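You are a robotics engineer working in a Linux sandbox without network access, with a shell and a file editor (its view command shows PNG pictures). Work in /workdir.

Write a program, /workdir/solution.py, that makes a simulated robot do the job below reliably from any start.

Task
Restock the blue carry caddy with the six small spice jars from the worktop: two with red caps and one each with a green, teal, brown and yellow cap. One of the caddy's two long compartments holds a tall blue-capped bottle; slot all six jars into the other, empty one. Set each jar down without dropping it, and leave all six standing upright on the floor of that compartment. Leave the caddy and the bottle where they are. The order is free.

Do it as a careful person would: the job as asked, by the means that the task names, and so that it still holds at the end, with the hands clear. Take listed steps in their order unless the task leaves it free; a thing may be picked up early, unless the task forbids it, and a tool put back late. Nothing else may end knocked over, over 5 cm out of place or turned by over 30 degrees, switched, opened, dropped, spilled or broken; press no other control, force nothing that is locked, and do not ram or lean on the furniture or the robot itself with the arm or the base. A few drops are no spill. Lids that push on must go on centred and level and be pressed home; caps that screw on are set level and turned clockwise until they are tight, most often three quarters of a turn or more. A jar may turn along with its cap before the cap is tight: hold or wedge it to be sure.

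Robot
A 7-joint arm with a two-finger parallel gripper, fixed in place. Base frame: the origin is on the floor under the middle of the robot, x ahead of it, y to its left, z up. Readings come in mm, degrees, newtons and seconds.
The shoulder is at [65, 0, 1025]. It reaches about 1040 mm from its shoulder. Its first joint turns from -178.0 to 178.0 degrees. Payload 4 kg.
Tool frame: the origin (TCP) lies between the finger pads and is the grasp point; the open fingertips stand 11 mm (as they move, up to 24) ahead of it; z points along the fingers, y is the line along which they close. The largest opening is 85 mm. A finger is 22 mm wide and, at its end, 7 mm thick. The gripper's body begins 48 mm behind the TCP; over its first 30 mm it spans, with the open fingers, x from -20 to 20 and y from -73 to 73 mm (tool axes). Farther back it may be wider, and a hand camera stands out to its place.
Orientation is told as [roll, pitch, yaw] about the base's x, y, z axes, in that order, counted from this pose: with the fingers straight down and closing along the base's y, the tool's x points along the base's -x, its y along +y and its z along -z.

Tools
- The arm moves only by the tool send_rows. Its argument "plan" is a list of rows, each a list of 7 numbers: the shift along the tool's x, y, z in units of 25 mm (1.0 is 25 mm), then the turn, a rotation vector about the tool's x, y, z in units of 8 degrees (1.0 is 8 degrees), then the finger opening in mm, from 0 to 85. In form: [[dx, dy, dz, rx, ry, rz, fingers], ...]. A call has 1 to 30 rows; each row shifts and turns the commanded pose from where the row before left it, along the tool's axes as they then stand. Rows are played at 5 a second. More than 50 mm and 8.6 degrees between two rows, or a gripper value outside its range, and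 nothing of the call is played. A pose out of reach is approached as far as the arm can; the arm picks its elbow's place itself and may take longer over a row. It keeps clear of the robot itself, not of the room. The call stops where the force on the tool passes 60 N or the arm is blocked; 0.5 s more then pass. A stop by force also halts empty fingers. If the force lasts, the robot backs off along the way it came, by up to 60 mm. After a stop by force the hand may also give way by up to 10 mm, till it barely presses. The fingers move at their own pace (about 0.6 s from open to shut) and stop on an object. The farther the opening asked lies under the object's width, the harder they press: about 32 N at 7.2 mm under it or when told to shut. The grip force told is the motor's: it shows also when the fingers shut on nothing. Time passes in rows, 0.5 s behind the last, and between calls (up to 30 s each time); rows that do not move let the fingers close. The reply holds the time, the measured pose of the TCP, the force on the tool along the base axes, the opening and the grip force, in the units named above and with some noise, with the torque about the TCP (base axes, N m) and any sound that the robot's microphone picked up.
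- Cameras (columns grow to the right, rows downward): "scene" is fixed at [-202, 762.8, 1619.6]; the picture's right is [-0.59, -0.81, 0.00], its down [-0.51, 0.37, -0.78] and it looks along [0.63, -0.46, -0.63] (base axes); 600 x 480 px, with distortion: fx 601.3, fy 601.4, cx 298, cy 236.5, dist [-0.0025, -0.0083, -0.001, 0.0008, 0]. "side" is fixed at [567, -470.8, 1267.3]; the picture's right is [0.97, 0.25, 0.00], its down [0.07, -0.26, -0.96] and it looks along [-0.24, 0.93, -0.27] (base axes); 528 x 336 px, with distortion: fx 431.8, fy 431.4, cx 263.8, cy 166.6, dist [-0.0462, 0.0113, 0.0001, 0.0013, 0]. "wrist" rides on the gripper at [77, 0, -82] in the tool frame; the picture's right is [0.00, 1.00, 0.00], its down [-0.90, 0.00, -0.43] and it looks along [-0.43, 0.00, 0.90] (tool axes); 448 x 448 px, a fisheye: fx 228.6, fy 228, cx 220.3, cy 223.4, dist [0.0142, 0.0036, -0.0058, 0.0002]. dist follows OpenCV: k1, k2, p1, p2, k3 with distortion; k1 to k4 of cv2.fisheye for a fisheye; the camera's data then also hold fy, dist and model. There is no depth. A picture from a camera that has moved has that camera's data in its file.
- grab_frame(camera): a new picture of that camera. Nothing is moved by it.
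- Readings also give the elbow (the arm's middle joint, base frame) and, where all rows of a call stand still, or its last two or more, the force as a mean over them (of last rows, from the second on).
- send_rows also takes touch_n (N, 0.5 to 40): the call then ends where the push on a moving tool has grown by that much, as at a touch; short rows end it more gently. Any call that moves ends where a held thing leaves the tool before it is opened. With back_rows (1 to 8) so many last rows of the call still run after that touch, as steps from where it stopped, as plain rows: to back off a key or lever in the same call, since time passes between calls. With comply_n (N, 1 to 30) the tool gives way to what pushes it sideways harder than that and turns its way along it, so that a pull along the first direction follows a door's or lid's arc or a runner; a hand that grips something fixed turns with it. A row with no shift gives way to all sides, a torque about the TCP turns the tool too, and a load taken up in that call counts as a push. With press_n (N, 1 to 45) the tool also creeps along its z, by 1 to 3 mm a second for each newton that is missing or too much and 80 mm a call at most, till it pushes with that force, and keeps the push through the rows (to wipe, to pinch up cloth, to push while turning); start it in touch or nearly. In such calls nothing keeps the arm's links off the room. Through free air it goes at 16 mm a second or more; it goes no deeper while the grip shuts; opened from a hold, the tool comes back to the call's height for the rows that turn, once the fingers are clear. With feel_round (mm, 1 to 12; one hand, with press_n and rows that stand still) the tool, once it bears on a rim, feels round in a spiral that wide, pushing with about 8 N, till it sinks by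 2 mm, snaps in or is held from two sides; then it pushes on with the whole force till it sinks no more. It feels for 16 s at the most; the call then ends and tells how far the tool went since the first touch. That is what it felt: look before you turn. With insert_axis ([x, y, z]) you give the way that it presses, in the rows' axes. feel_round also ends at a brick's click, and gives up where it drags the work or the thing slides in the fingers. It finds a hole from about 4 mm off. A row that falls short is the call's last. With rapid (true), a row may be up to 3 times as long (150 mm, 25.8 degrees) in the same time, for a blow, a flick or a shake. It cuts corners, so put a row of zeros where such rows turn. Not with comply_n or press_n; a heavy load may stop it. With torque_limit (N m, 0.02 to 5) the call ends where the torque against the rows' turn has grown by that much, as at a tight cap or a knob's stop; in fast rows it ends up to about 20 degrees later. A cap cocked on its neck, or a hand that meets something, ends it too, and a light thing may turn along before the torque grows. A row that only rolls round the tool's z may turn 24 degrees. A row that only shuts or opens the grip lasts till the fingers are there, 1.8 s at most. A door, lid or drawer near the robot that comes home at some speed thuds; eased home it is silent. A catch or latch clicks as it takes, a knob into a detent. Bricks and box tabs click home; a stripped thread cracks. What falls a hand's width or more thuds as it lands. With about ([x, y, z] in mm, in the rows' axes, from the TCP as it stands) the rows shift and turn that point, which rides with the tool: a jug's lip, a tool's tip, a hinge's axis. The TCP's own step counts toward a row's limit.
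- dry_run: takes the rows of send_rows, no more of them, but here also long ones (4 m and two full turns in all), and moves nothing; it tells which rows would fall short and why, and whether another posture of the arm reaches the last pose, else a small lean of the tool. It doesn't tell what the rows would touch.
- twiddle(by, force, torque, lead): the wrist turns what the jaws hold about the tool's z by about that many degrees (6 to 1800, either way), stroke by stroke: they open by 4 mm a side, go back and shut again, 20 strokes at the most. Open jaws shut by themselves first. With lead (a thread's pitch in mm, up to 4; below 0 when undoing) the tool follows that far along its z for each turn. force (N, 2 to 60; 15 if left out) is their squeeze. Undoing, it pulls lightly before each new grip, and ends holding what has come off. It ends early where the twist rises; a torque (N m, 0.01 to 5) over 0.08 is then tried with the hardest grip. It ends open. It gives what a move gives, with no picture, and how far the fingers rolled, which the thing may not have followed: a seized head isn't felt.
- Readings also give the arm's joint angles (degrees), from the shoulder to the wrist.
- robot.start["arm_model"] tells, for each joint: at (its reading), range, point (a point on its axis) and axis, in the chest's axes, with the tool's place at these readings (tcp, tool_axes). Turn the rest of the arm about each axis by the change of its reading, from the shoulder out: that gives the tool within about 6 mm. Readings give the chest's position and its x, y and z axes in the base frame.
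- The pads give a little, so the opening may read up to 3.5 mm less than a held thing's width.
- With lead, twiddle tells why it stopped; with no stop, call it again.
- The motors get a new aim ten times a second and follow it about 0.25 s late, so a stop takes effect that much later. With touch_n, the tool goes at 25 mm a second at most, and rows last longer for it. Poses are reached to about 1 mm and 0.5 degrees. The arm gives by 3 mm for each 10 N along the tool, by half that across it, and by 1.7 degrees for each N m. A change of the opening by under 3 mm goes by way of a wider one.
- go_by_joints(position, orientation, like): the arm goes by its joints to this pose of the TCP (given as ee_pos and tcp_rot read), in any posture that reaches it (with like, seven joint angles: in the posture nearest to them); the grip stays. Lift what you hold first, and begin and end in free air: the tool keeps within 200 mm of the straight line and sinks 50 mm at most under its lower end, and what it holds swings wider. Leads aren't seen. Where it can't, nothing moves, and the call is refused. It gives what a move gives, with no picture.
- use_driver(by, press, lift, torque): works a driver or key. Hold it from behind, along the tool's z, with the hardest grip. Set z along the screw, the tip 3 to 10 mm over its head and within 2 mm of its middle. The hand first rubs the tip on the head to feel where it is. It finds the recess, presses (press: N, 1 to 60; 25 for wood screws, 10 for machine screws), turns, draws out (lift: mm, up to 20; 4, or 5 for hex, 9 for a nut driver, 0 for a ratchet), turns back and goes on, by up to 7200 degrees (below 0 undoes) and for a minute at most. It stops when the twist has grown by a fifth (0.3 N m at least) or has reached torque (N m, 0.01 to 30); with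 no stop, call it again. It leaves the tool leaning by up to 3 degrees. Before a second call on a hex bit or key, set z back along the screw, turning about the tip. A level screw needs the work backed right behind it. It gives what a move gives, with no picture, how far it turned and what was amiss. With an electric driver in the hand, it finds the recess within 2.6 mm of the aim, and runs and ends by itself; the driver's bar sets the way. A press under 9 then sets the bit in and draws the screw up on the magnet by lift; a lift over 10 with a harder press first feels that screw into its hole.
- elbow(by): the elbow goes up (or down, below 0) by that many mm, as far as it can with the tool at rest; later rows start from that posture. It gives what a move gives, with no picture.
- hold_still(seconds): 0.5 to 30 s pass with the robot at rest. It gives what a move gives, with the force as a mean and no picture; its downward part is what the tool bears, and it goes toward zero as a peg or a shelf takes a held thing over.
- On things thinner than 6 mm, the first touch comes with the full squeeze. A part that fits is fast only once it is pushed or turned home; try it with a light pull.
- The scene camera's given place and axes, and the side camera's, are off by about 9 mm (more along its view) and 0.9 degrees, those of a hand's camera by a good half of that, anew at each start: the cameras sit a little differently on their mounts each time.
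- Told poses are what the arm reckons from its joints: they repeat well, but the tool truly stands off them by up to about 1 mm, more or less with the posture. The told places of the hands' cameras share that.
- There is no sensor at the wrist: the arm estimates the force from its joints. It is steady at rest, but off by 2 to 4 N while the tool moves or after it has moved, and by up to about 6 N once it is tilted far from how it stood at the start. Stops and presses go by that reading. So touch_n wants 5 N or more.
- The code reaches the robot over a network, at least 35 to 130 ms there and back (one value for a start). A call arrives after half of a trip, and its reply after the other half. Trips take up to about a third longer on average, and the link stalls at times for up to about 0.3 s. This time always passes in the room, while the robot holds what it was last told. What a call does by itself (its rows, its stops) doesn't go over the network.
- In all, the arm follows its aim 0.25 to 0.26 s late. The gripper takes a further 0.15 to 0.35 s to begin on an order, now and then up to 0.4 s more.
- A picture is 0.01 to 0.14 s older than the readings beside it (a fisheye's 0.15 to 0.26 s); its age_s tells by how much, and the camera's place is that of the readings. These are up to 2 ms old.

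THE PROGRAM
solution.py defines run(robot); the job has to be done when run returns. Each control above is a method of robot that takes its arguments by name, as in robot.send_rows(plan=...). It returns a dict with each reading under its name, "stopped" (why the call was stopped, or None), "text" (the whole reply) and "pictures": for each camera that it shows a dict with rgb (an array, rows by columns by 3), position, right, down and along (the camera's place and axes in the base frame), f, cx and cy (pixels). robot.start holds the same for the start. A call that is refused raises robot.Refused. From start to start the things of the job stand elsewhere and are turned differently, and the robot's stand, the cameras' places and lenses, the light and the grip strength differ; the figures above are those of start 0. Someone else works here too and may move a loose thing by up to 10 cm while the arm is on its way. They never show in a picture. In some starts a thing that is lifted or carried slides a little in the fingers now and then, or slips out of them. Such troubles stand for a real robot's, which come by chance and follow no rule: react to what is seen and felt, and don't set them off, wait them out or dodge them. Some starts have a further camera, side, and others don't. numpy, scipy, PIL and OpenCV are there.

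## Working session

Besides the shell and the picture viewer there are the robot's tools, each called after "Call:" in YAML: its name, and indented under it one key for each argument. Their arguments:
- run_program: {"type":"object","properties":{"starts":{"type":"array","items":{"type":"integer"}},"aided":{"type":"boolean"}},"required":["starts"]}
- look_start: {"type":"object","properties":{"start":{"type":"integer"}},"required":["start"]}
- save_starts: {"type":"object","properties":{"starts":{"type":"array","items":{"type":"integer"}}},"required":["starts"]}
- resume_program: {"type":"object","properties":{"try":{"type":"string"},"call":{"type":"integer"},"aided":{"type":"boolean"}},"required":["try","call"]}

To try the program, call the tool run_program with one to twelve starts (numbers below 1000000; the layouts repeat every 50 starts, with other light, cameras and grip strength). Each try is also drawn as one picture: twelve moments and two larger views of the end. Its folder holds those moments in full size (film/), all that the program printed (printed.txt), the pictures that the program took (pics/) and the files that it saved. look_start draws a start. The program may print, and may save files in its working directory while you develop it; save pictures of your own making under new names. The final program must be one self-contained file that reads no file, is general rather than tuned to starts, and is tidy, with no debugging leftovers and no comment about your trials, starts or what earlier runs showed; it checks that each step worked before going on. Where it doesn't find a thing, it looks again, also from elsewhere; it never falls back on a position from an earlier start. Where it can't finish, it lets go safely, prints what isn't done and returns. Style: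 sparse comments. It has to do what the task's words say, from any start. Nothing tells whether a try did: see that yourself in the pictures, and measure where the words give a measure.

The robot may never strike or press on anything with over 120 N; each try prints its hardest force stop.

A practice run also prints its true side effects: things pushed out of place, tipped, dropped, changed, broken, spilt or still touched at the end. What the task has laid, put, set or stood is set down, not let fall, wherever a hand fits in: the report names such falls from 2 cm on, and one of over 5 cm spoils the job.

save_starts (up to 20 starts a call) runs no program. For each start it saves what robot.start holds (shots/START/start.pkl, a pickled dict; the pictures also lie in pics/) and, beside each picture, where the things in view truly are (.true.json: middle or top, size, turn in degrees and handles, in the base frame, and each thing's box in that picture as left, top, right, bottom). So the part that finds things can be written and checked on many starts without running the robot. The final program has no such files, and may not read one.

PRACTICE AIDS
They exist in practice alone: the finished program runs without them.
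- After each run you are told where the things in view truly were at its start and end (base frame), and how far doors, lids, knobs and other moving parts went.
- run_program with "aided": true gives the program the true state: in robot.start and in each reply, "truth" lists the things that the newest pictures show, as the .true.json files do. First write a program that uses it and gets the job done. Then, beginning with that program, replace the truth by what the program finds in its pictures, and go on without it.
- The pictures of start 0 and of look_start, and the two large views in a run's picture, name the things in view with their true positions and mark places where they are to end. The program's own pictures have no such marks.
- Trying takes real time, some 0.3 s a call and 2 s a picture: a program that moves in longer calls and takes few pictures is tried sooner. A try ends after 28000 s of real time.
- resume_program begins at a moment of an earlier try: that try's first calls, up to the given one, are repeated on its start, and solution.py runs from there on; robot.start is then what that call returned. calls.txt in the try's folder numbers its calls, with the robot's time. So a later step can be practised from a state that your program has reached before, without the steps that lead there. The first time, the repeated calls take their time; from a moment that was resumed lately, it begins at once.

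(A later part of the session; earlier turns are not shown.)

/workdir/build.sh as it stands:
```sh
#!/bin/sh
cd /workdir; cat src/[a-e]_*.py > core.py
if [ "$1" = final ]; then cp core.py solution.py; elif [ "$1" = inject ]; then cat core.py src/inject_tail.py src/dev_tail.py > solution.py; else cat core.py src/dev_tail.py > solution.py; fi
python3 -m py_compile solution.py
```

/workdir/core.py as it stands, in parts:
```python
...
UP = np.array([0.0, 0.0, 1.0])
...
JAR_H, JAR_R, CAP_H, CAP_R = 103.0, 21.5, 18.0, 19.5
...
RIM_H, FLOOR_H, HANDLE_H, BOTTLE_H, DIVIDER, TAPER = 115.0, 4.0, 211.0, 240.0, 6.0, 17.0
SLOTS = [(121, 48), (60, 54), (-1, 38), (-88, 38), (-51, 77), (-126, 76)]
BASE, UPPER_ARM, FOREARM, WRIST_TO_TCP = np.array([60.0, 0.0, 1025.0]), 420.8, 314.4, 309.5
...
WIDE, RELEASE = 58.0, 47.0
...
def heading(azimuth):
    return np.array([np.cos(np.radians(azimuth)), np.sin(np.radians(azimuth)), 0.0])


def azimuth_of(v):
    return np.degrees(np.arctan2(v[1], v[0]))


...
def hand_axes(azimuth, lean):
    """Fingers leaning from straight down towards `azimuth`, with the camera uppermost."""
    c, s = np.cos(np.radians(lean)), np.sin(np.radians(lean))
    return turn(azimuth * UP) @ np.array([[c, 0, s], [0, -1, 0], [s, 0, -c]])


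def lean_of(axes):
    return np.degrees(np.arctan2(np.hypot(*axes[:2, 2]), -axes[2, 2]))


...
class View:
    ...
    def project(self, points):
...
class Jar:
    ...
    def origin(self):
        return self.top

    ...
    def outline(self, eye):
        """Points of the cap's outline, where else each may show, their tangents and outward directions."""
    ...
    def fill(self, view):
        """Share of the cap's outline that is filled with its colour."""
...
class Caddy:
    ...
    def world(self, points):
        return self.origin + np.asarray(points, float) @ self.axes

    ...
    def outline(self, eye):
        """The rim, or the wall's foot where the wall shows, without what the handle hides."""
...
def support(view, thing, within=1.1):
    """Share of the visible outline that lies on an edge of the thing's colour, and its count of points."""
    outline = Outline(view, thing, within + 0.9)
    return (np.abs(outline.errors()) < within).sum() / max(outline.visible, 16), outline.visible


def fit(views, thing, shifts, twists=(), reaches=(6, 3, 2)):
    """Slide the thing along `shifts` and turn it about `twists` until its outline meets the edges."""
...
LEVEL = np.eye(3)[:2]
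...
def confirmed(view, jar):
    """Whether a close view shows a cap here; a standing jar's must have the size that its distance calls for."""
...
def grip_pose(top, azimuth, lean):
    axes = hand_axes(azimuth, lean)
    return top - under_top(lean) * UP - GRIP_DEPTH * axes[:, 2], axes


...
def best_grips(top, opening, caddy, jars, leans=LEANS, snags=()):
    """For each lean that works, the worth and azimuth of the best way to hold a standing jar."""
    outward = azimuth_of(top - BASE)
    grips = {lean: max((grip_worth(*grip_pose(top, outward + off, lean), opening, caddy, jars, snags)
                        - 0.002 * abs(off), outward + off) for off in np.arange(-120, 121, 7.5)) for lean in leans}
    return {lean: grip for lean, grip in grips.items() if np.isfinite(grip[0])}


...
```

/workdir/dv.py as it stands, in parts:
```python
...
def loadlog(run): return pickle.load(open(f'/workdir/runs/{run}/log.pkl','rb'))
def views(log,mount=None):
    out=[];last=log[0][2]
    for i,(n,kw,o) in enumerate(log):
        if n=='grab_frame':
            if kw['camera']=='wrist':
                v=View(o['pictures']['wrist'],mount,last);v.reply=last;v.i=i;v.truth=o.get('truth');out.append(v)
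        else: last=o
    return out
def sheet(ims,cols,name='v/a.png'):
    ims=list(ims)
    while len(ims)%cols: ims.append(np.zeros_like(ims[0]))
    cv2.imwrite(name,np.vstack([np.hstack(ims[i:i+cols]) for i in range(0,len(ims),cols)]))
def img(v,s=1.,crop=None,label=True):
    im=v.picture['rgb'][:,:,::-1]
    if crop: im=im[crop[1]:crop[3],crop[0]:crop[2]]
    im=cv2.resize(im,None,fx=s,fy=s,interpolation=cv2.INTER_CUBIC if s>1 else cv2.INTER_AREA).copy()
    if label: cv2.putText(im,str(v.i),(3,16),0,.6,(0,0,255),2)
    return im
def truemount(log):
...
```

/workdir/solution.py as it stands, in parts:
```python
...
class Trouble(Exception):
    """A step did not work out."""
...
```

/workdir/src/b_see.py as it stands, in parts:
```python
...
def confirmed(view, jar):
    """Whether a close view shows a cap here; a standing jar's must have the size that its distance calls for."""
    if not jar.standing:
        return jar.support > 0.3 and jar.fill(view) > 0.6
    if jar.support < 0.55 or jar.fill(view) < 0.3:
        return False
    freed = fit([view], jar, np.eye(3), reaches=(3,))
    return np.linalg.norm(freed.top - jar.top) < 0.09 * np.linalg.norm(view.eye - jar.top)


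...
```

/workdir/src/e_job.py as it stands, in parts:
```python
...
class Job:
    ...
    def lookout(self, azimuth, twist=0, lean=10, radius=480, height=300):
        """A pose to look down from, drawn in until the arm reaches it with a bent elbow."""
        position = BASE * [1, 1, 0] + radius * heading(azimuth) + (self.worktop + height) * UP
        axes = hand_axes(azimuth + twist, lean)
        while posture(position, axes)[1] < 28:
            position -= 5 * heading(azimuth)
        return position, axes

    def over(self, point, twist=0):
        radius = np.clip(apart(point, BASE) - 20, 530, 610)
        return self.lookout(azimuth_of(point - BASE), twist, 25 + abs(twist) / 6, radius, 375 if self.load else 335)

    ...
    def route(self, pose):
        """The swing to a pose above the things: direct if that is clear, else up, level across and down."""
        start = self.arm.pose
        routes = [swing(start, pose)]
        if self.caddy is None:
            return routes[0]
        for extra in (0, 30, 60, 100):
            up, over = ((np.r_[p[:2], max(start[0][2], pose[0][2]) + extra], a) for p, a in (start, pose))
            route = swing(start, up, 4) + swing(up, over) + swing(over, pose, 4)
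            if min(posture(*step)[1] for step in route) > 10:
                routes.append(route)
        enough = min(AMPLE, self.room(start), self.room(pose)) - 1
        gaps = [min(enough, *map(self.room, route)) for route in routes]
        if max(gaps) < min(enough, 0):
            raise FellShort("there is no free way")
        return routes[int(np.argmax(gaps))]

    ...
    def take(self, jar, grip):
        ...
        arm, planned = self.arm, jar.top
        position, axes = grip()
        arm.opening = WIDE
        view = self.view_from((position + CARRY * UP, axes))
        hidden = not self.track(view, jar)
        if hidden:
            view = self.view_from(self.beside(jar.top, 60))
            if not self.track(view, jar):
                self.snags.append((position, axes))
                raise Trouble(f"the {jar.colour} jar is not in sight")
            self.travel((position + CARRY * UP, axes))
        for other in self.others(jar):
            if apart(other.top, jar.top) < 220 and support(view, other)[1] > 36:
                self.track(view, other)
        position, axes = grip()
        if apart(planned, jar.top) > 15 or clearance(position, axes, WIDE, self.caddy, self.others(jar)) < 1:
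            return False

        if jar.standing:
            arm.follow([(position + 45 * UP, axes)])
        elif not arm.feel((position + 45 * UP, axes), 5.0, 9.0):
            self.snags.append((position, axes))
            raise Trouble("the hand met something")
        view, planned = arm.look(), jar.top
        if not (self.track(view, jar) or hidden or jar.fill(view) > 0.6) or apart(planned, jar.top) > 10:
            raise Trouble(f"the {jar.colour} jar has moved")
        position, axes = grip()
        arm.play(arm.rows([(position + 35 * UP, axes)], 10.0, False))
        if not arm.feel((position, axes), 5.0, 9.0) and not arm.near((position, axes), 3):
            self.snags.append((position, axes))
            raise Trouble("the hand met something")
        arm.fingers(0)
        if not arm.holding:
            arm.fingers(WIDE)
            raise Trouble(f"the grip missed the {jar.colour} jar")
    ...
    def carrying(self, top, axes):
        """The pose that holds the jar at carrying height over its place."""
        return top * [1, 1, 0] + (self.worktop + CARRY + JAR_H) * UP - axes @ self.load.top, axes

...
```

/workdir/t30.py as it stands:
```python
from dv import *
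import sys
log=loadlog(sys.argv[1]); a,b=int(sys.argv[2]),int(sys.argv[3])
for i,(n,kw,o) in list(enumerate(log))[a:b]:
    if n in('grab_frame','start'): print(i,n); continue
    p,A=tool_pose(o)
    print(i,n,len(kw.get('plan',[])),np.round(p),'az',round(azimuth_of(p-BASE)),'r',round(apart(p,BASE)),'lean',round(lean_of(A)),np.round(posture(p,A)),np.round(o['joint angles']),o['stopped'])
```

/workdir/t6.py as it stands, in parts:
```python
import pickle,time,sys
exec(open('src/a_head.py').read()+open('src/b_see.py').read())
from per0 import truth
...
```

```bash
cd /workdir && cat > t71.py <<'EOF'
from dv import *
class R: start={}
job=Job(R()); job.worktop=910.
class A: pass
job.arm=A()
for o,yaw in (((580,198),45),((650,128),45),((721,198),45),((686,234),45),((550,-270),0),((650,-250),0)):
    u=heading(yaw); job.caddy=Caddy(np.array([*o,910.]),np.array([u,np.cross(UP,u),UP]))
    out=[]
    for slot in SLOTS:
      for lean in (0,10,20,30,40):
        axes=hand_axes(0,lean); pos,_=grip_pose(np.zeros(3),0,lean)
        job.load=Jar('red',(-pos)@axes,UP@axes)
        top=job.caddy.world([*slot,FLOOR_H+JAR_H]); g=best_grips(top,RELEASE,job.caddy,[],[lean])
        if not g: continue
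        end=job.carrying(top,hand_axes(g[lean][1],lean)); res='X'
        P=job.over(job.caddy.origin,35); l=np.clip(lean_of(P[1]),15,45)
        for name,start in (('d',P),('u',job.lookout(np.clip(azimuth_of(P[0]-BASE),30,60),0,l,440+4*l,350))):
            job.arm.pose=start
            try: r=job.route(end); res=name+str(round(min(map(job.room,r)))); break
            except FellShort: pass
        out.append(res)
    print(o,*out,flush=True)
EOF
timeout 550 python3 t71.py
```

```text
(580, 198) u14 u16 d21 u23 d27 d27 d11 d11 d11 d11 d39 d39 d34 d35 d32 d40 d34 d34
(650, 128) u21 u21 u23 d27 u27 u11 d11 d11 d11 d39 u39 d34 d35 d34 d40 d34 d34
(721, 198) d0 d2 u27 u11 u11 u11 d11 u39 u39 u39 u39 d40 u34 u35
(686, 234) u21 u27 u27 u10 u7 u11 d11 u39 u31 u37 u39 d40 u9 u19
(550, -270) u21 u21 d21 u22 d27 d27 d11 d11 d11 d11 d39 d38 d34 d35 d32 d40 d34 d34
(650, -250) u21 u21 u23 u27 u27 u11 u11 d11 d11 u35 u36 u36 u36 d40 u38 u38
```

```bash
cd /workdir && sed -i 's/if max(gaps) < min(enough, 0):/if max(gaps) < min(enough, 4):/' src/e_job.py && ./build.sh inject && grep -n "min(enough, 4)" core.py && timeout 550 python3 t71.py
```

```text
881:        if max(gaps) < min(enough, 4):
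(580, 198) u14 u16 d21 u23 d27 d27 d11 d11 d11 d11 d39 d39 d34 d35 d32 d40 d34 d34
(650, 128) u21 u21 u23 d27 u27 u11 d11 d11 d11 d39 u39 d34 d35 d34 d40 d34 d34
(721, 198) u21 u26 u27 u11 u11 u11 d11 u39 u39 u39 u39 d40 u34 u35
(686, 234) u21 u27 u27 u10 u7 u11 d11 u39 u31 u37 u39 d40 u9 u19
(550, -270) u21 u21 d21 u22 d27 d27 d11 d11 d11 d11 d39 d38 d34 d35 d32 d40 d34 d34
(650, -250) u21 u21 u23 u27 u27 u11 u11 d11 d11 u35 u36 u36 u36 d40 u38 u38
```

Call:
run_program:
  starts: [352,361,374,388,409,416]
  aided: true

```text
start 352: the program ran to its end; ended at 636 s after 279 calls; force stops 0; side effects: none; picture: runs/029_start352/film.png
truly, at the start (base frame, mm): spice jar middle [462.0, -16.0, 960.0], turned 99.0 degrees; spice jar middle [547.0, -48.0, 960.0], turned -42.0 degrees; spice jar middle [593.0, 333.0, 960.0], turned -175.0 degrees; spice jar middle [375.0, 152.0, 960.0], turned -65.0 degrees; spice jar middle [434.0, 327.0, 960.0], turned -159.0 degrees; spice jar middle [605.0, 418.0, 960.0], turned 166.0 degrees; lid middle [462.0, -16.0, 1004.0], turned 99.0 degrees; lid middle [375.0, 152.0, 1004.0], turned -65.0 degrees; lid middle [547.0, -48.0, 1004.0], turned -42.0 degrees; lid middle [550.0, -329.0, 1141.0], turned -90.0 degrees; carry caddy middle [550.0, -270.0, 1015.0], turned 0.0 degrees; grind nut of the pepper mill middle [657.0, -50.0, 941.0], turned to 135.0 degrees (shut 0.0, open 270.0); lid middle [434.0, 327.0, 1004.0], turned -159.0 degrees; head of the pepper mill middle [690.0, -50.0, 941.0], turned to -0.0 degrees (shut 0.0, open 360.0); vinegar bottle middle [550.0, -329.0, 1030.0], turned -90.0 degrees; lid middle [593.0, 333.0, 1004.0], turned -175.0 degrees
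truly, at the end (base frame, mm): spice jar middle [499.0, -192.0, 964.0], turned 153.0 degrees; spice jar middle [465.0, -233.0, 964.0], turned -74.0 degrees; spice jar middle [551.0, -232.0, 964.0], turned -151.0 degrees; spice jar middle [425.0, -193.0, 964.0], turned -119.0 degrees; spice jar middle [610.0, -216.0, 964.0], turned 63.0 degrees; spice jar middle [672.0, -222.0, 964.0], turned 41.0 degrees; lid middle [550.0, -329.0, 1141.0], turned -90.0 degrees; lid middle [551.0, -232.0, 1008.0], turned -151.0 degrees; lid middle [465.0, -233.0, 1008.0], turned -74.0 degrees; lid middle [499.0, -192.0, 1008.0], turned 153.0 degrees; vinegar bottle middle [550.0, -329.0, 1030.0], turned -90.0 degrees; lid middle [610.0, -216.0, 1008.0], turned 63.0 degrees; lid middle [425.0, -193.0, 1008.0], turned -119.0 degrees; carry caddy middle [550.0, -270.0, 1015.0], turned 0.0 degrees; lid middle [672.0, -222.0, 1008.0], turned 41.0 degrees; grind nut of the pepper mill middle [657.0, -50.0, 941.0], turned to 135.0 degrees (shut 0.0, open 270.0)
truly, parts that move: grind nut of the pepper mill turns from 0 (shut) to 270 (open) degrees: 135 at the start, 135 to 135 on the way, 135 at the end; head of the pepper mill turns from 0 (shut) to 360 (open) degrees: -0 at the start, -0 to -0 on the way, -0 at the end; base unit drawer slides from 0 (shut) to 475 (open) mm: 0 at the start, 0 to 0 on the way, 0 at the end
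  survey @ 19 0.2 placed 0 [] 6
INJECT {1: 'drop_lift', 5: 'topple', 6: 'topple'}
the teal jar has slipped out; looking again
  survey @ 92 0.2 placed 1 [('teal', [676, 234, 932], -48)] 5
the teal jar has slipped out; looking again
  survey @ 181 0.2 placed 2 [('teal', [471, 259, 932], -63)] 4
  survey @ 280 0.2 placed 6 [] 0
All six jars stand in the caddy.

start 361: the program ran to its end; ended at 454 s after 215 calls; force stops 0; side effects: none; picture: runs/029_start361/film.png
truly, at the start (base frame, mm): spice jar middle [218.0, 307.0, 960.0], turned -132.0 degrees; caddy top [538.0, 240.0, 914.0], turned 45.0 degrees; spice jar middle [408.0, 427.0, 960.0], turned -3.0 degrees; spice jar middle [244.0, 513.0, 960.0], turned 160.0 degrees; spice jar middle [293.0, 565.0, 960.0], turned 25.0 degrees; spice jar middle [264.0, 356.0, 960.0], turned 162.0 degrees; spice jar middle [168.0, 608.0, 960.0], turned -159.0 degrees; lid middle [621.0, 157.0, 1141.0], turned -45.0 degrees; lid middle [218.0, 307.0, 1004.0], turned -132.0 degrees; vinegar bottle middle [621.0, 157.0, 1030.0], turned -45.0 degrees; carry caddy middle [580.0, 198.0, 1015.0], turned 45.0 degrees; lid middle [264.0, 356.0, 1004.0], turned 162.0 degrees; lid middle [408.0, 427.0, 1004.0], turned -3.0 degrees; grind nut of the pepper mill middle [500.0, 429.0, 941.0], turned to 135.0 degrees (shut 0.0, open 270.0)
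truly, at the end (base frame, mm): spice jar middle [438.0, 165.0, 964.0], turned -178.0 degrees; spice jar middle [552.0, 225.0, 964.0], turned 176.0 degrees; spice jar middle [491.0, 165.0, 964.0], turned 14.0 degrees; spice jar middle [585.0, 280.0, 964.0], turned -22.0 degrees; spice jar middle [490.0, 219.0, 964.0], turned -157.0 degrees; spice jar middle [633.0, 318.0, 964.0], turned 105.0 degrees; lid middle [621.0, 157.0, 1141.0], turned -45.0 degrees; lid middle [552.0, 225.0, 1008.0], turned 176.0 degrees; lid middle [491.0, 165.0, 1008.0], turned 14.0 degrees; lid middle [490.0, 219.0, 1008.0], turned -157.0 degrees; vinegar bottle middle [621.0, 157.0, 1030.0], turned -45.0 degrees; lid middle [585.0, 280.0, 1008.0], turned -22.0 degrees; lid middle [438.0, 165.0, 1008.0], turned -178.0 degrees; carry caddy middle [580.0, 198.0, 1015.0], turned 45.0 degrees; lid middle [633.0, 318.0, 1008.0], turned 105.0 degrees; grind nut of the pepper mill middle [500.0, 429.0, 941.0], turned to 135.0 degrees (shut 0.0, open 270.0)
truly, parts that move: grind nut of the pepper mill turns from 0 (shut) to 270 (open) degrees: 135 at the start, 135 to 135 on the way, 135 at the end; head of the pepper mill turns from 0 (shut) to 360 (open) degrees: -0 at the start, -0 to -0 on the way, -0 at the end; base unit drawer slides from 0 (shut) to 475 (open) mm: 0 at the start, 0 to 0 on the way, 0 at the end; second top base unit drawer slides from 0 (shut) to 475 (open) mm: 0 at the start, 0 to 0 on the way, 0 at the end
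  survey @ 19 0.0 placed 0 [] 6
INJECT {0: 'topple', 1: 'slide', 2: 'topple'}
  injected slide 13.2
the green jar has slipped out; looking again
  survey @ 109 0.0 placed 2 [('green', [450, 359, 932], -50)] 4
  survey @ 216 0.0 placed 6 [] 0
All six jars stand in the caddy.

start 374: the program ran to its end; ended at 333 s after 174 calls; force stops 0; side effects: none; picture: runs/029_start374/film.png
truly, at the start (base frame, mm): spice jar middle [503.0, 380.0, 960.0], turned -135.0 degrees; spice jar middle [415.0, 260.0, 960.0], turned -124.0 degrees; spice jar middle [385.0, 370.0, 960.0], turned -40.0 degrees; spice jar middle [532.0, 323.0, 960.0], turned 39.0 degrees; spice jar middle [282.0, 416.0, 960.0], turned 14.0 degrees; spice jar middle [224.0, 586.0, 960.0], turned -36.0 degrees; lid middle [415.0, 260.0, 1004.0], turned -124.0 degrees; lid middle [385.0, 370.0, 1004.0], turned -40.0 degrees; lid middle [532.0, 323.0, 1004.0], turned 39.0 degrees; lid middle [503.0, 380.0, 1004.0], turned -135.0 degrees; lid middle [282.0, 416.0, 1004.0], turned 14.0 degrees; carry caddy middle [686.0, 233.0, 1015.0], turned 45.0 degrees; lid middle [727.0, 192.0, 1141.0], turned -45.0 degrees; vinegar bottle middle [727.0, 192.0, 1030.0], turned -45.0 degrees; grind nut of the pepper mill middle [606.0, 465.0, 941.0], turned to 135.0 degrees (shut 0.0, open 270.0); head of the pepper mill middle [630.0, 488.0, 941.0], turned to -0.0 degrees (shut 0.0, open 360.0)
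truly, at the end (base frame, mm): spice jar middle [692.0, 314.0, 964.0], turned 106.0 degrees; spice jar middle [543.0, 199.0, 964.0], turned -92.0 degrees; spice jar middle [597.0, 198.0, 964.0], turned 180.0 degrees; spice jar middle [659.0, 260.0, 964.0], turned 43.0 degrees; spice jar middle [595.0, 252.0, 964.0], turned -150.0 degrees; spice jar middle [739.0, 353.0, 964.0], turned -120.0 degrees; lid middle [727.0, 192.0, 1141.0], turned -45.0 degrees; lid middle [597.0, 198.0, 1008.0], turned 180.0 degrees; lid middle [595.0, 252.0, 1008.0], turned -150.0 degrees; lid middle [659.0, 260.0, 1008.0], turned 43.0 degrees; lid middle [543.0, 199.0, 1008.0], turned -92.0 degrees; vinegar bottle middle [727.0, 192.0, 1030.0], turned -45.0 degrees; lid middle [692.0, 314.0, 1008.0], turned 106.0 degrees; carry caddy middle [686.0, 233.0, 1015.0], turned 45.0 degrees; lid middle [739.0, 353.0, 1008.0], turned -120.0 degrees; grind nut of the pepper mill middle [606.0, 465.0, 941.0], turned to 135.0 degrees (shut 0.0, open 270.0)
truly, parts that move: grind nut of the pepper mill turns from 0 (shut) to 270 (open) degrees: 135 at the start, 135 to 135 on the way, 135 at the end; head of the pepper mill turns from 0 (shut) to 360 (open) degrees: -0 at the start, -0 to -0 on the way, -0 at the end; base unit drawer slides from 0 (shut) to 475 (open) mm: 0 at the start, 0 to 0 on the way, 0 at the end
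  survey @ 19 0.6 placed 0 [] 6
INJECT {0: 'topple', 5: 'drop_swing', 6: 'caddy'}
the green jar has slipped out; looking again
  survey @ 141 0.6 placed 5 [] 1
  survey @ 175 0.6 placed 6 [] 0
All six jars stand in the caddy.

start 388: the program ran to its end; ended at 287 s after 146 calls; force stops 0; side effects: none; picture: runs/029_start388/film.png
truly, at the start (base frame, mm): spice jar middle [459.0, 339.0, 960.0], turned 169.0 degrees; spice jar middle [307.0, 398.0, 960.0], turned -146.0 degrees; spice jar middle [260.0, 539.0, 960.0], turned -165.0 degrees; spice jar middle [578.0, 371.0, 960.0], turned -147.0 degrees; spice jar middle [162.0, 568.0, 960.0], turned 177.0 degrees; spice jar middle [398.0, 459.0, 960.0], turned -92.0 degrees; lid middle [307.0, 398.0, 1004.0], turned -146.0 degrees; lid middle [459.0, 339.0, 1004.0], turned 169.0 degrees; lid middle [398.0, 459.0, 1004.0], turned -92.0 degrees; lid middle [260.0, 539.0, 1004.0], turned -165.0 degrees; lid middle [578.0, 371.0, 1004.0], turned -147.0 degrees; lid middle [162.0, 568.0, 1004.0], turned 177.0 degrees; carry caddy middle [686.0, 234.0, 1015.0], turned 45.0 degrees; grind nut of the pepper mill middle [606.0, 465.0, 941.0], turned to 135.0 degrees (shut 0.0, open 270.0); lid middle [727.0, 192.0, 1141.0], turned -45.0 degrees
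truly, at the end (base frame, mm): spice jar middle [595.0, 251.0, 964.0], turned 101.0 degrees; spice jar middle [543.0, 199.0, 964.0], turned 171.0 degrees; spice jar middle [691.0, 314.0, 964.0], turned 122.0 degrees; spice jar middle [738.0, 353.0, 964.0], turned -125.0 degrees; spice jar middle [659.0, 258.0, 964.0], turned 46.0 degrees; spice jar middle [598.0, 197.0, 964.0], turned 152.0 degrees; lid middle [727.0, 192.0, 1141.0], turned -45.0 degrees; lid middle [598.0, 197.0, 1008.0], turned 152.0 degrees; lid middle [659.0, 258.0, 1008.0], turned 46.0 degrees; lid middle [595.0, 251.0, 1008.0], turned 101.0 degrees; lid middle [543.0, 199.0, 1008.0], turned 171.0 degrees; vinegar bottle middle [727.0, 192.0, 1030.0], turned -45.0 degrees; lid middle [691.0, 314.0, 1008.0], turned 122.0 degrees; carry caddy middle [686.0, 234.0, 1015.0], turned 45.0 degrees; lid middle [738.0, 353.0, 1008.0], turned -125.0 degrees; grind nut of the pepper mill middle [606.0, 465.0, 941.0], turned to 135.0 degrees (shut 0.0, open 270.0)
truly, parts that move: grind nut of the pepper mill turns from 0 (shut) to 270 (open) degrees: 135 at the start, 135 to 135 on the way, 135 at the end; head of the pepper mill turns from 0 (shut) to 360 (open) degrees: -0 at the start, -0 to -0 on the way, -0 at the end; base unit drawer slides from 0 (shut) to 475 (open) mm: 0 at the start, 0 to 0 on the way, 0 at the end
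  survey @ 19 -1.1 placed 0 [] 6
INJECT {1: 'moved', 2: 'caddy', 5: 'slide'}
  survey @ 147 -1.1 placed 6 [] 0
All six jars stand in the caddy.

start 409: the program ran to its end; ended at 979 s after 420 calls; force stops 0; side effects: none; picture: runs/029_start409/film.png
truly, at the start (base frame, mm): spice jar middle [278.0, 379.0, 960.0], turned -121.0 degrees; spice jar middle [461.0, 349.0, 960.0], turned 171.0 degrees; spice jar middle [312.0, 530.0, 960.0], turned -23.0 degrees; spice jar middle [382.0, 215.0, 960.0], turned -117.0 degrees; spice jar middle [187.0, 453.0, 960.0], turned -123.0 degrees; spice jar middle [267.0, 470.0, 960.0], turned -67.0 degrees; lid middle [382.0, 215.0, 1004.0], turned -117.0 degrees; lid middle [692.0, 157.0, 1141.0], turned -45.0 degrees; lid middle [461.0, 349.0, 1004.0], turned 171.0 degrees; carry caddy middle [650.0, 198.0, 1015.0], turned 45.0 degrees; vinegar bottle middle [692.0, 157.0, 1030.0], turned -45.0 degrees; lid middle [278.0, 379.0, 1004.0], turned -121.0 degrees
truly, at the end (base frame, mm): spice jar middle [562.0, 217.0, 964.0], turned -82.0 degrees; spice jar middle [656.0, 279.0, 964.0], turned 87.0 degrees; spice jar middle [703.0, 317.0, 964.0], turned -82.0 degrees; spice jar middle [508.0, 163.0, 964.0], turned 4.0 degrees; spice jar middle [562.0, 162.0, 964.0], turned 63.0 degrees; spice jar middle [625.0, 223.0, 964.0], turned -112.0 degrees; lid middle [692.0, 157.0, 1141.0], turned -45.0 degrees; lid middle [625.0, 223.0, 1008.0], turned -112.0 degrees; lid middle [562.0, 217.0, 1008.0], turned -82.0 degrees; lid middle [562.0, 162.0, 1008.0], turned 63.0 degrees; vinegar bottle middle [692.0, 157.0, 1030.0], turned -45.0 degrees; lid middle [656.0, 279.0, 1008.0], turned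 87.0 degrees; lid middle [508.0, 163.0, 1008.0], turned 4.0 degrees; carry caddy middle [650.0, 198.0, 1015.0], turned 45.0 degrees; lid middle [703.0, 317.0, 1008.0], turned -82.0 degrees; grind nut of the pepper mill middle [571.0, 430.0, 941.0], turned to 135.0 degrees (shut 0.0, open 270.0)
truly, parts that move: grind nut of the pepper mill turns from 0 (shut) to 270 (open) degrees: 135 at the start, 135 to 135 on the way, 135 at the end; head of the pepper mill turns from 0 (shut) to 360 (open) degrees: -0 at the start, -0 to -0 on the way, -0 at the end; base unit drawer slides from 0 (shut) to 475 (open) mm: 0 at the start, 0 to 0 on the way, 0 at the end; second top base unit drawer slides from 0 (shut) to 475 (open) mm: 0 at the start, 0 to 0 on the way, 0 at the end
  survey @ 19 -1.9 placed 0 [] 6
INJECT {0: 'drop_lift', 1: 'caddy', 3: 'topple'}
the teal jar has slipped out; looking again
  survey @ 49 -1.9 placed 0 [] 6
the red jar has slipped out; looking again
  survey @ 146 -1.9 placed 2 [('red', [206, 505, 930], 164)] 4
the red jar has moved; looking again
  survey @ 188 -1.9 placed 2 [('red', [206, 505, 930], 161)] 4
the red jar has moved; looking again
  survey @ 230 -1.9 placed 2 [('red', [206, 505, 930], 163)] 4
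the red jar has moved; looking again
  survey @ 272 -1.9 placed 2 [('red', [206, 505, 930], 164)] 4
the red jar has moved; looking again
  survey @ 314 -1.9 placed 2 [('red', [206, 504, 930], 164)] 4
  survey @ 421 -1.9 placed 6 [] 0
All six jars stand in the caddy.

start 416: the program ran to its end; ended at 467 s after 208 calls; force stops 0; side effects: none; picture: runs/029_start416/film.png
truly, at the start (base frame, mm): spice jar middle [411.0, 250.0, 960.0], turned -89.0 degrees; spice jar middle [389.0, 474.0, 960.0], turned -150.0 degrees; spice jar middle [251.0, 393.0, 960.0], turned 155.0 degrees; spice jar middle [305.0, 504.0, 960.0], turned 119.0 degrees; spice jar middle [102.0, 522.0, 960.0], turned 32.0 degrees; spice jar middle [283.0, 316.0, 960.0], turned 127.0 degrees; lid middle [411.0, 250.0, 1004.0], turned -89.0 degrees; lid middle [283.0, 316.0, 1004.0], turned 127.0 degrees; lid middle [251.0, 393.0, 1004.0], turned 155.0 degrees; lid middle [389.0, 474.0, 1004.0], turned -150.0 degrees; lid middle [305.0, 504.0, 1004.0], turned 119.0 degrees; lid middle [692.0, 157.0, 1141.0], turned -45.0 degrees; carry caddy middle [650.0, 198.0, 1015.0], turned 45.0 degrees; vinegar bottle middle [692.0, 157.0, 1030.0], turned -45.0 degrees; grind nut of the pepper mill middle [571.0, 430.0, 941.0], turned to 135.0 degrees (shut 0.0, open 270.0); lid middle [102.0, 522.0, 1004.0], turned 32.0 degrees
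truly, at the end (base frame, mm): spice jar middle [559.0, 219.0, 964.0], turned 11.0 degrees; spice jar middle [704.0, 318.0, 964.0], turned 128.0 degrees; spice jar middle [562.0, 163.0, 964.0], turned 116.0 degrees; spice jar middle [657.0, 279.0, 964.0], turned -43.0 degrees; spice jar middle [624.0, 225.0, 964.0], turned -136.0 degrees; spice jar middle [508.0, 165.0, 964.0], turned -148.0 degrees; lid middle [692.0, 157.0, 1141.0], turned -45.0 degrees; lid middle [624.0, 225.0, 1008.0], turned -136.0 degrees; lid middle [562.0, 163.0, 1008.0], turned 116.0 degrees; lid middle [559.0, 219.0, 1008.0], turned 11.0 degrees; vinegar bottle middle [692.0, 157.0, 1030.0], turned -45.0 degrees; lid middle [657.0, 279.0, 1008.0], turned -43.0 degrees; lid middle [508.0, 165.0, 1008.0], turned -148.0 degrees; carry caddy middle [650.0, 198.0, 1015.0], turned 45.0 degrees; lid middle [704.0, 318.0, 1008.0], turned 128.0 degrees; grind nut of the pepper mill middle [571.0, 430.0, 941.0], turned to 135.0 degrees (shut 0.0, open 270.0)
truly, parts that move: grind nut of the pepper mill turns from 0 (shut) to 270 (open) degrees: 135 at the start, 135 to 135 on the way, 135 at the end; head of the pepper mill turns from 0 (shut) to 360 (open) degrees: -0 at the start, -0 to -0 on the way, -0 at the end; base unit drawer slides from 0 (shut) to 475 (open) mm: 0 at the start, 0 to 0 on the way, 0 at the end; second top base unit drawer slides from 0 (shut) to 475 (open) mm: 0 at the start, 0 to 0 on the way, 0 at the end
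  survey @ 19 0.7 placed 0 [] 6
INJECT {1: 'topple', 2: 'drop_lift', 3: 'caddy'}
the brown jar has slipped out; looking again
  survey @ 90 0.7 placed 1 [('brown', [236, 526, 932], 159)] 5
  survey @ 209 0.7 placed 6 [] 0
All six jars stand in the caddy.
```

```bash
cd /workdir && python3 t30.py 029_start409 145 153 && cat > t72.py <<'EOF'
from dv import *
log=loadlog('029_start409')
m,js,c=truemount(log)
V=views(log,m)
ims=[]
vs=[v for v in V if v.i>=146][:2]+[v for v in V if v.i>=188][:2]
for v in vs:
    jar=Jar('red',np.array([206,505,c.origin[2]+JAR_R]),heading(164))
    print(v.i,'initial',support(v,jar),jar.fill(v),[x['centre'] for x in v.truth if 'centre' in x and x['centre'][2]<940])
    for reaches in ((12,6,3,2),(6,3,2),(3,2)):
        f=fit([v],jar,LEVEL,UP,reaches)
        print('  ',reaches,f.top.round(1),round(azimuth_of(f.axis)),round(f.support,2),round(f.fill(v),2),confirmed(v,f))
    px=v.project(jar.top-25*jar.axis); crop=(max(int(px[0])-75,0),max(int(px[1])-75,0)); crop+=(crop[0]+150,crop[1]+150)
    im=img(v,2.4,crop)
    for p in v.project(jar.outline(v.eye)[0]): cv2.circle(im,(int((p[0]-crop[0]+.5)*2.4),int((p[1]-crop[1]+.5)*2.4)),1,(0,255,0),-1)
    ims.append(im)
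sheet(ims,4)
EOF
python3 t72.py
```

```text
145 grab_frame
146 send_rows 25 [ 244.  494. 1084.] az 70 r 527 lean 15 [ 32.  58.  93. -77.] [ 60.  32.  -2.  58. -14.  93. -78.] None
147 grab_frame
148 send_rows 20 [242. 494. 985.] az 70 r 526 lean 15 [ 34.  72.  77. -77.] [ 61.  34.  -1.  72. -15.  77. -73.] None
149 grab_frame
150 send_rows 11 [ 241.  495. 1167.] az 70 r 527 lean 15 [ 34.  38. 110. -77.] [ 61.  34.  -0.  38. -15. 110. -82.] None
151 send_rows 1 [ 241.  495. 1167.] az 70 r 527 lean 15 [ 35.  38. 110. -77.] [ 61.  34.  -0.  38. -15. 110. -82.] None
152 send_rows 17 [ 631.  191. 1243.] az 18 r 602 lean 31 [ 26.  45.  87. -46.] [ 35.  26.  13.  45.  14.  86. -39.] None
147 initial (np.float64(0.6481481481481481), 54) 0.7472706 [[256.0, 491.0, 932.0], [214.0, 504.0, 932.0], [379.0, 521.0, 780.0]]
   (12, 6, 3, 2) [206.6 503.9 932.2] 164 0.89 0.61 True
   (6, 3, 2) [206.6 503.9 932.2] 164 0.87 0.61 True
   (3, 2) [206.6 503.9 932.2] 164 0.87 0.61 True
149 initial (np.float64(0.8), 50) 0.32916233 [[256.0, 491.0, 932.0], [214.0, 504.0, 932.0], [379.0, 521.0, 780.0]]
   (12, 6, 3, 2) [205.7 504.3 932.2] 163 0.84 0.33 False
   (6, 3, 2) [205.7 504.3 932.2] 163 0.84 0.33 False
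   (3, 2) [205.7 504.3 932.2] 163 0.84 0.33 False
189 initial (np.float64(0.6296296296296297), 54) 0.8103086 [[256.0, 491.0, 932.0], [214.0, 504.0, 932.0], [379.0, 521.0, 780.0]]
   (12, 6, 3, 2) [206.8 503.9 932.2] 164 0.89 0.68 True
   (6, 3, 2) [206.8 503.9 932.2] 164 0.89 0.68 True
   (3, 2) [206.8 503.9 932.2] 164 0.89 0.68 True
191 initial (np.float64(0.82), 50) 0.3561679 [[256.0, 491.0, 932.0], [214.0, 504.0, 932.0], [379.0, 521.0, 780.0]]
   (12, 6, 3, 2) [206.3 504.3 932.2] 164 0.84 0.33 False
   (6, 3, 2) [206.3 504.3 932.2] 164 0.84 0.33 False
   (3, 2) [206.3 504.3 932.2] 164 0.84 0.33 False
```

View /workdir/v/a.png

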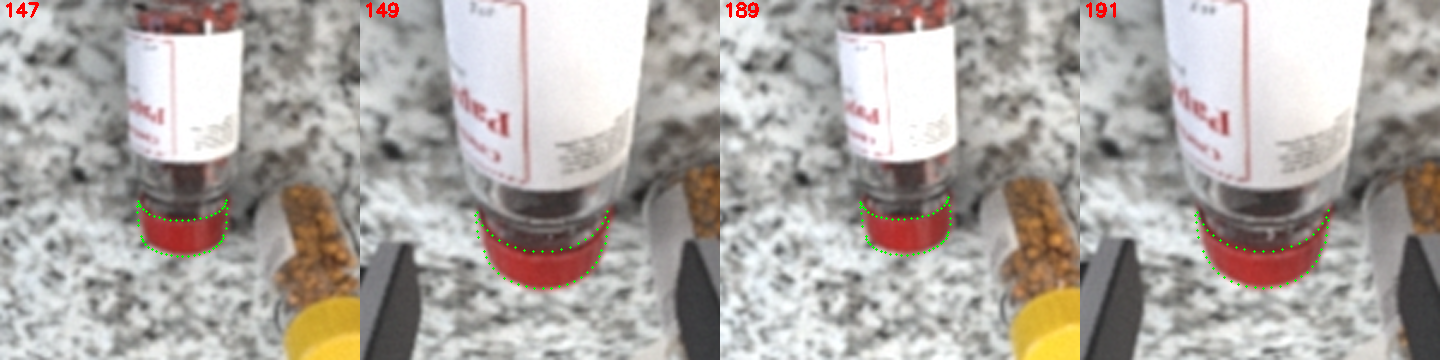

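```bash
cd /workdir && python3 - <<'EOF'
def sub(p, old, new):
    s=open(p).read(); assert s.count(old)==1, (p, old); open(p,'w').write(s.replace(old,new))
sub('src/b_see.py','return jar.support > 0.3 and jar.fill(view) > 0.6','return jar.support > 0.3 and jar.support + jar.fill(view) > 0.95')
sub('src/e_job.py','''            raise Trouble(f"the {jar.colour} jar has moved")
''','''            self.snags.append((position, axes))
            raise Trouble(f"the {jar.colour} jar has moved")
''')
EOF
./build.sh final && for t in t72 t60 t61; do echo $t; python3 $t.py | grep "(12"; done; sed -n '/^PATIENCE/,$p' solution.py | sed -n 1,260p
```

```text
t72
   (12, 6, 3, 2) [206.6 503.9 932.2] 164 0.89 0.61 True
   (12, 6, 3, 2) [205.7 504.3 932.2] 163 0.84 0.33 True
   (12, 6, 3, 2) [206.8 503.9 932.2] 164 0.89 0.68 True
   (12, 6, 3, 2) [206.3 504.3 932.2] 164 0.84 0.33 True
t60
104 (12, 6, 3, 2) [474.9 356.6 931.2] 135 0.43 0.89 0.15299029553416982 True
106 (12, 6, 3, 2) [473.7 356.1 931.2] 135 0.54 0.91 0.16479922079527978 True
t61
234 (12, 6, 3, 2) [560.7 577.8 931.4] 125 0.39 0.24 False
236 (12, 6, 3, 2) [568.  577.  931.4] 76 0.96 1.0 True
239 (12, 6, 3, 2) [565.4 580.9 931.4] 88 0.29 0.1 False
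PATIENCE = 5  # surveys in a row without progress before the job is given up
# azimuth off the jars' middle, hand twist, lean, radius
LOOKOUTS = [(8, 55, 20, 460), (8, 80, 20, 540), (-8, -55, 20, 460), (-8, -80, 20, 540), (0, 0, 0, 430),
            (25, 0, 20, 560), (-10, 0, 25, 580), (-35, 0, 10, 480), (-70, 0, 10, 480)]


class Job:
    def __init__(self, robot):
        self.arm = Arm(robot)
        self.worktop = USUAL_WORKTOP
        self.caddy = None
        self.loose, self.placed = [], []
        self.load = None  # the held jar, in the tool frame
        self.middle = None  # azimuth of the loose jars
        self.vacated = []  # where jars were taken from the worktop
        self.snags = []  # grips that did not work out

    def others(self, jar=None):
        return [j for j in self.loose + self.placed if j is not jar]

    def spot_of(self, point):
        return tuple(self.caddy.local(point)[:2])

    def in_caddy(self, jar):
        return outside(self.caddy.local(jar.top), RIM) < 0

    def stowed(self, jar):
        return jar.standing and room_at(self.spot_of(jar.top), []) > -5

    # getting about

    def lookout(self, azimuth, twist=0, lean=10, radius=480, height=300):
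        """A pose to look down from, drawn in until the arm reaches it with a bent elbow."""
        position = BASE * [1, 1, 0] + radius * heading(azimuth) + (self.worktop + height) * UP
        axes = hand_axes(azimuth + twist, lean)
        while posture(position, axes)[1] < 28:
            position -= 5 * heading(azimuth)
        return position, axes

    def over(self, point, twist=0):
        radius = np.clip(apart(point, BASE) - 20, 530, 610)
        return self.lookout(azimuth_of(point - BASE), twist, 25 + abs(twist) / 6, radius, 375 if self.load else 335)

    def beside(self, point, twist):
        radius = np.clip(apart(point, BASE), 420, 680)
        return self.lookout(azimuth_of(point - BASE), twist, np.interp(radius, (540, 680), (10, 30)), radius, 285)

    def room(self, pose):
        position, axes = pose
        points = hand_points(RELEASE if self.load else WIDE)
        if self.load:
            points = np.vstack([points, self.load.top - JAR_H * self.load.axis + JAR_R * ring(self.load.axis, 12)])
        return gap_around(position + points @ axes.T, self.caddy, self.others())

    def route(self, pose):
        """The swing to a pose above the things: direct if that is clear, else up, level across and down."""
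        start = self.arm.pose
        routes = [swing(start, pose)]
        if self.caddy is None:
            return routes[0]
        for extra in (0, 30, 60, 100):
            up, over = ((np.r_[p[:2], max(start[0][2], pose[0][2]) + extra], a) for p, a in (start, pose))
            route = swing(start, up, 4) + swing(up, over) + swing(over, pose, 4)
            if min(posture(*step)[1] for step in route) > 10:
                routes.append(route)
        enough = min(AMPLE, self.room(start), self.room(pose)) - 1
        gaps = [min(enough, *map(self.room, route)) for route in routes]
        if max(gaps) < min(enough, 4):
            raise FellShort("there is no free way")
        return routes[int(np.argmax(gaps))]

    def travel(self, pose):
        speed = 30.0 if self.load else 42.0
        try:
            self.arm.follow(self.route(pose), speed)
        except FellShort:
            self.unwind()
            self.arm.follow(self.route(pose), speed)

    def unwind(self):
        """Go up, and then by the joints into an easy posture."""
        position, axes = self.arm.pose
        self.arm.rise(self.worktop + (350 if self.load else 300))
        lean = np.clip(lean_of(axes), 15, 45) if self.load else 15
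        azimuth = np.clip(azimuth_of(position - BASE), 30, 60)
        self.arm.by_joints(self.lookout(azimuth, 0, lean, 440 + 4 * lean, 350 if self.load else 320))

    def view_from(self, pose):
        self.travel(pose)
        return self.arm.look()

    # finding things

    def find_caddy(self):
        """The caddy, and the views taken for it."""
        guess, views = self.caddy, []
        if guess is None:
            guess = rough_caddy([View(self.arm.robot.start["pictures"]["scene"])], self.worktop)
            self.unwind()
            views.append(self.arm.look())
            for azimuth in (0, 70, -45, -90):
                guess = rough_caddy(views, self.worktop) or guess
                if guess:
                    break
                views.append(self.view_from(self.lookout(azimuth, height=330)))
            else:
                raise Trouble("the caddy was not found")
        above = []
        for twist in (-35, 35, 0, -70, 70):
            above.append(self.view_from(self.over(guess.origin, twist)))
            guess = rough_caddy(above + views * (len(above) < 2), self.worktop) or guess
            if len(above) > 1:
                caddy = fit(above, guess, LEVEL, UP, (12, 6, 3))
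                if caddy.support > 0.2:
                    return self.turned_like_known(caddy) if self.caddy else face_empty_side(caddy, above), views + above
        raise Trouble("the caddy was not found")

    def turned_like_known(self, caddy):
        return Caddy(caddy.origin, caddy.axes * np.sign((caddy.axes * self.caddy.axes).sum(1))[:, None], caddy.support)

    def sight(self, views):
        return {view: standing_jars(view, self.worktop + JAR_H, view.eye, 450) for view in views}

    def look_from(self, poses, sightings):
        for pose in poses:
            with suppress(FellShort):
                sightings.update(self.sight([self.view_from(pose)]))

    def find_jars(self, sightings, poses):
        """Look from more of the poses, and then at likely spots, until all jars are found beyond doubt."""
        while True:
            sure = likeliest(agreed(sightings), 0.27)
            missing = set(missing_colours(sure))
            if not missing:
                return sure
            if not poses:
                break
            self.look_from([poses.pop(0)], sightings)

        leads = [(jar.support - 0.65, jar) for jars in sightings.values() for jar in jars if jar.colour in missing]
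        leads += lying_jars(sightings, self.worktop, missing)
        visited = list(sure)
        for _, lead in sorted(leads, key=lambda pair: -pair[0]):
            if (len(visited) < JARS + 2 and apart(lead.top, BASE) < REACH
                    and all(apart(lead.top, jar.top) > 35 for jar in visited)):
                visited.append(lead)
                self.look_from([self.beside(lead.top, twist) for twist in (-60, 60)], sightings)
        return likeliest([*agreed(sightings), *lying_jars(sightings, self.worktop, missing)], 0.22)

    def survey(self):
        """Find the caddy and the jars afresh; the first time, calibrate the hand camera on them."""
        caddy, views = self.find_caddy()
        sightings, first = self.sight(views), self.caddy is None
        if first:
            clear = [jar.top for jars in sightings.values() for jar in jars
                     if jar.support > 0.85 and apart(jar.top, BASE) < REACH]
            self.middle = azimuth_of(np.mean(clear + [caddy.world([0, 350, 0])], 0) - BASE)
        else:
            self.caddy = caddy
        poses = [self.over(caddy.origin)] * bool(self.placed)
        poses += [self.lookout(self.middle + off, twist, lean, radius, 290) for off, twist, lean, radius in LOOKOUTS]
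        fewest = 1 if len(self.placed) == JARS else 5
        self.look_from(poses[:fewest], sightings)
        if first:
            self.caddy = calibrate(sightings, self.arm.mount, likeliest(agreed(sightings), 0.16), caddy)
            self.worktop = self.caddy.origin[2]
            sightings = self.sight(sightings)
        jars = [fit(sightings, jar.moved(FLOOR_H * UP), LEVEL) if self.in_caddy(jar) else jar
                for jar in self.find_jars(sightings, poses[fewest:])]
        self.placed = [jar for jar in jars if self.stowed(jar)]
        self.loose = [jar for jar in jars if not self.stowed(jar)]

    def track(self, view, jar):
        """Update a jar's place from a view; False if it does not show there or nearby."""
        found = fit([view], jar, LEVEL, () if jar.standing else UP, (6, 3, 2) if jar.standing else (12, 6, 3, 2))
        if not confirmed(view, found):
            nearby = standing_jars(view, jar.top[2], jar.top, 140, [jar.colour]) if jar.standing else []
            nearby = [j for j in nearby if j.support > 0.75 and confirmed(view, j)
                      and all(apart(j.top, other.top) > 30 for other in self.others(jar))]
            if not nearby:
                return False
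            found = max(nearby, key=lambda j: j.support)
        jar.top, jar.axis = found.top, found.axis
        return True

    def follow_caddy(self):
        """Find the caddy again from above; its jars have gone along with it."""
        self.unwind()
        caddy = self.find_caddy()[0]
        for jar in self.placed:
            jar.top = caddy.world(self.caddy.local(jar.top))
        self.caddy = caddy

    def load_slid(self, view):
        """Check that the jar is still held, and follow it if it has slid in the fingers."""
        if not self.arm.holding:
            raise Trouble(f"the {self.load.colour} jar has slipped out")
        position, axes = self.arm.pose
        view = View(view.picture, view.mount)
        jar = Jar(self.load.colour, position + axes @ self.load.top, axes @ self.load.axis)
        seen = held_cap(view, jar, axes[:, 1])
        if seen is None or np.linalg.norm((seen.top - jar.top) @ axes * [1, 0, 1]) < 4.5:
            return False
        self.load.top = (seen.top - position) @ axes * [1, 0, 1]
        return True

    # handling jars

    def take(self, jar, grip):
        """Home in on a jar, grip it at the pose `grip()` and lift it; False if it has moved, to plan anew."""
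        arm, planned = self.arm, jar.top
        position, axes = grip()
        arm.opening = WIDE
        view = self.view_from((position + CARRY * UP, axes))
        hidden = not self.track(view, jar)
        if hidden:
            view = self.view_from(self.beside(jar.top, 60))
            if not self.track(view, jar):
                self.snags.append((position, axes))
                raise Trouble(f"the {jar.colour} jar is not in sight")
            self.travel((position + CARRY * UP, axes))
        for other in self.others(jar):
            if apart(other.top, jar.top) < 220 and support(view, other)[1] > 36:
                self.track(view, other)
        position, axes = grip()
        if apart(planned, jar.top) > 15 or clearance(position, axes, WIDE, self.caddy, self.others(jar)) < 1:
            return False

        if jar.standing:
            arm.follow([(position + 45 * UP, axes)])
        elif not arm.feel((position + 45 * UP, axes), 5.0, 9.0):
            self.snags.append((position, axes))
            raise Trouble("the hand met something")
        view, planned = arm.look(), jar.top
        if not (self.track(view, jar) or hidden or jar.fill(view) > 0.6) or apart(planned, jar.top) > 10:
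            self.snags.append((position, axes))
            raise Trouble(f"the {jar.colour} jar has moved")
        position, axes = grip()
        arm.play(arm.rows([(position + 35 * UP, axes)], 10.0, False))
        if not arm.feel((position, axes), 5.0, 9.0) and not arm.near((position, axes), 3):
            self.snags.append((position, axes))
            raise Trouble("the hand met something")
        arm.fingers(0)
        if not arm.holding:
            arm.fingers(WIDE)
            raise Trouble(f"the grip missed the {jar.colour} jar")
        position, axes = arm.pose
        self.load = Jar(jar.colour, (jar.top - position) @ axes * [1, 0, 1], jar.axis @ axes)
        self.loose.remove(jar)
        if jar.standing and not self.in_caddy(jar):
            self.vacated.append(jar.top)
        aside = from_under_rim(self.caddy, jar)
        if hidden and not jar.standing and not aside.any():  # something overhangs its cap
            aside = -CAP_H * jar.axis
        if aside.any():
            arm.follow([(position + 2 * UP, axes), (position + 2 * UP + aside, axes)], 5.0)
        arm.follow([(position + aside + CARRY * UP, axes)], 25.0)
        return True

    def carrying(self, top, axes):
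```

```bash
cd /workdir && cmp solution.py core.py && md5sum solution.py && awk 'length>120' solution.py | wc -l && grep -nE "\bopen\(|pickle|truth|INJECT" solution.py | wc -l
```

```text
c7765d310a2c161e690ce62f0b8b77ad  solution.py
0
0
```

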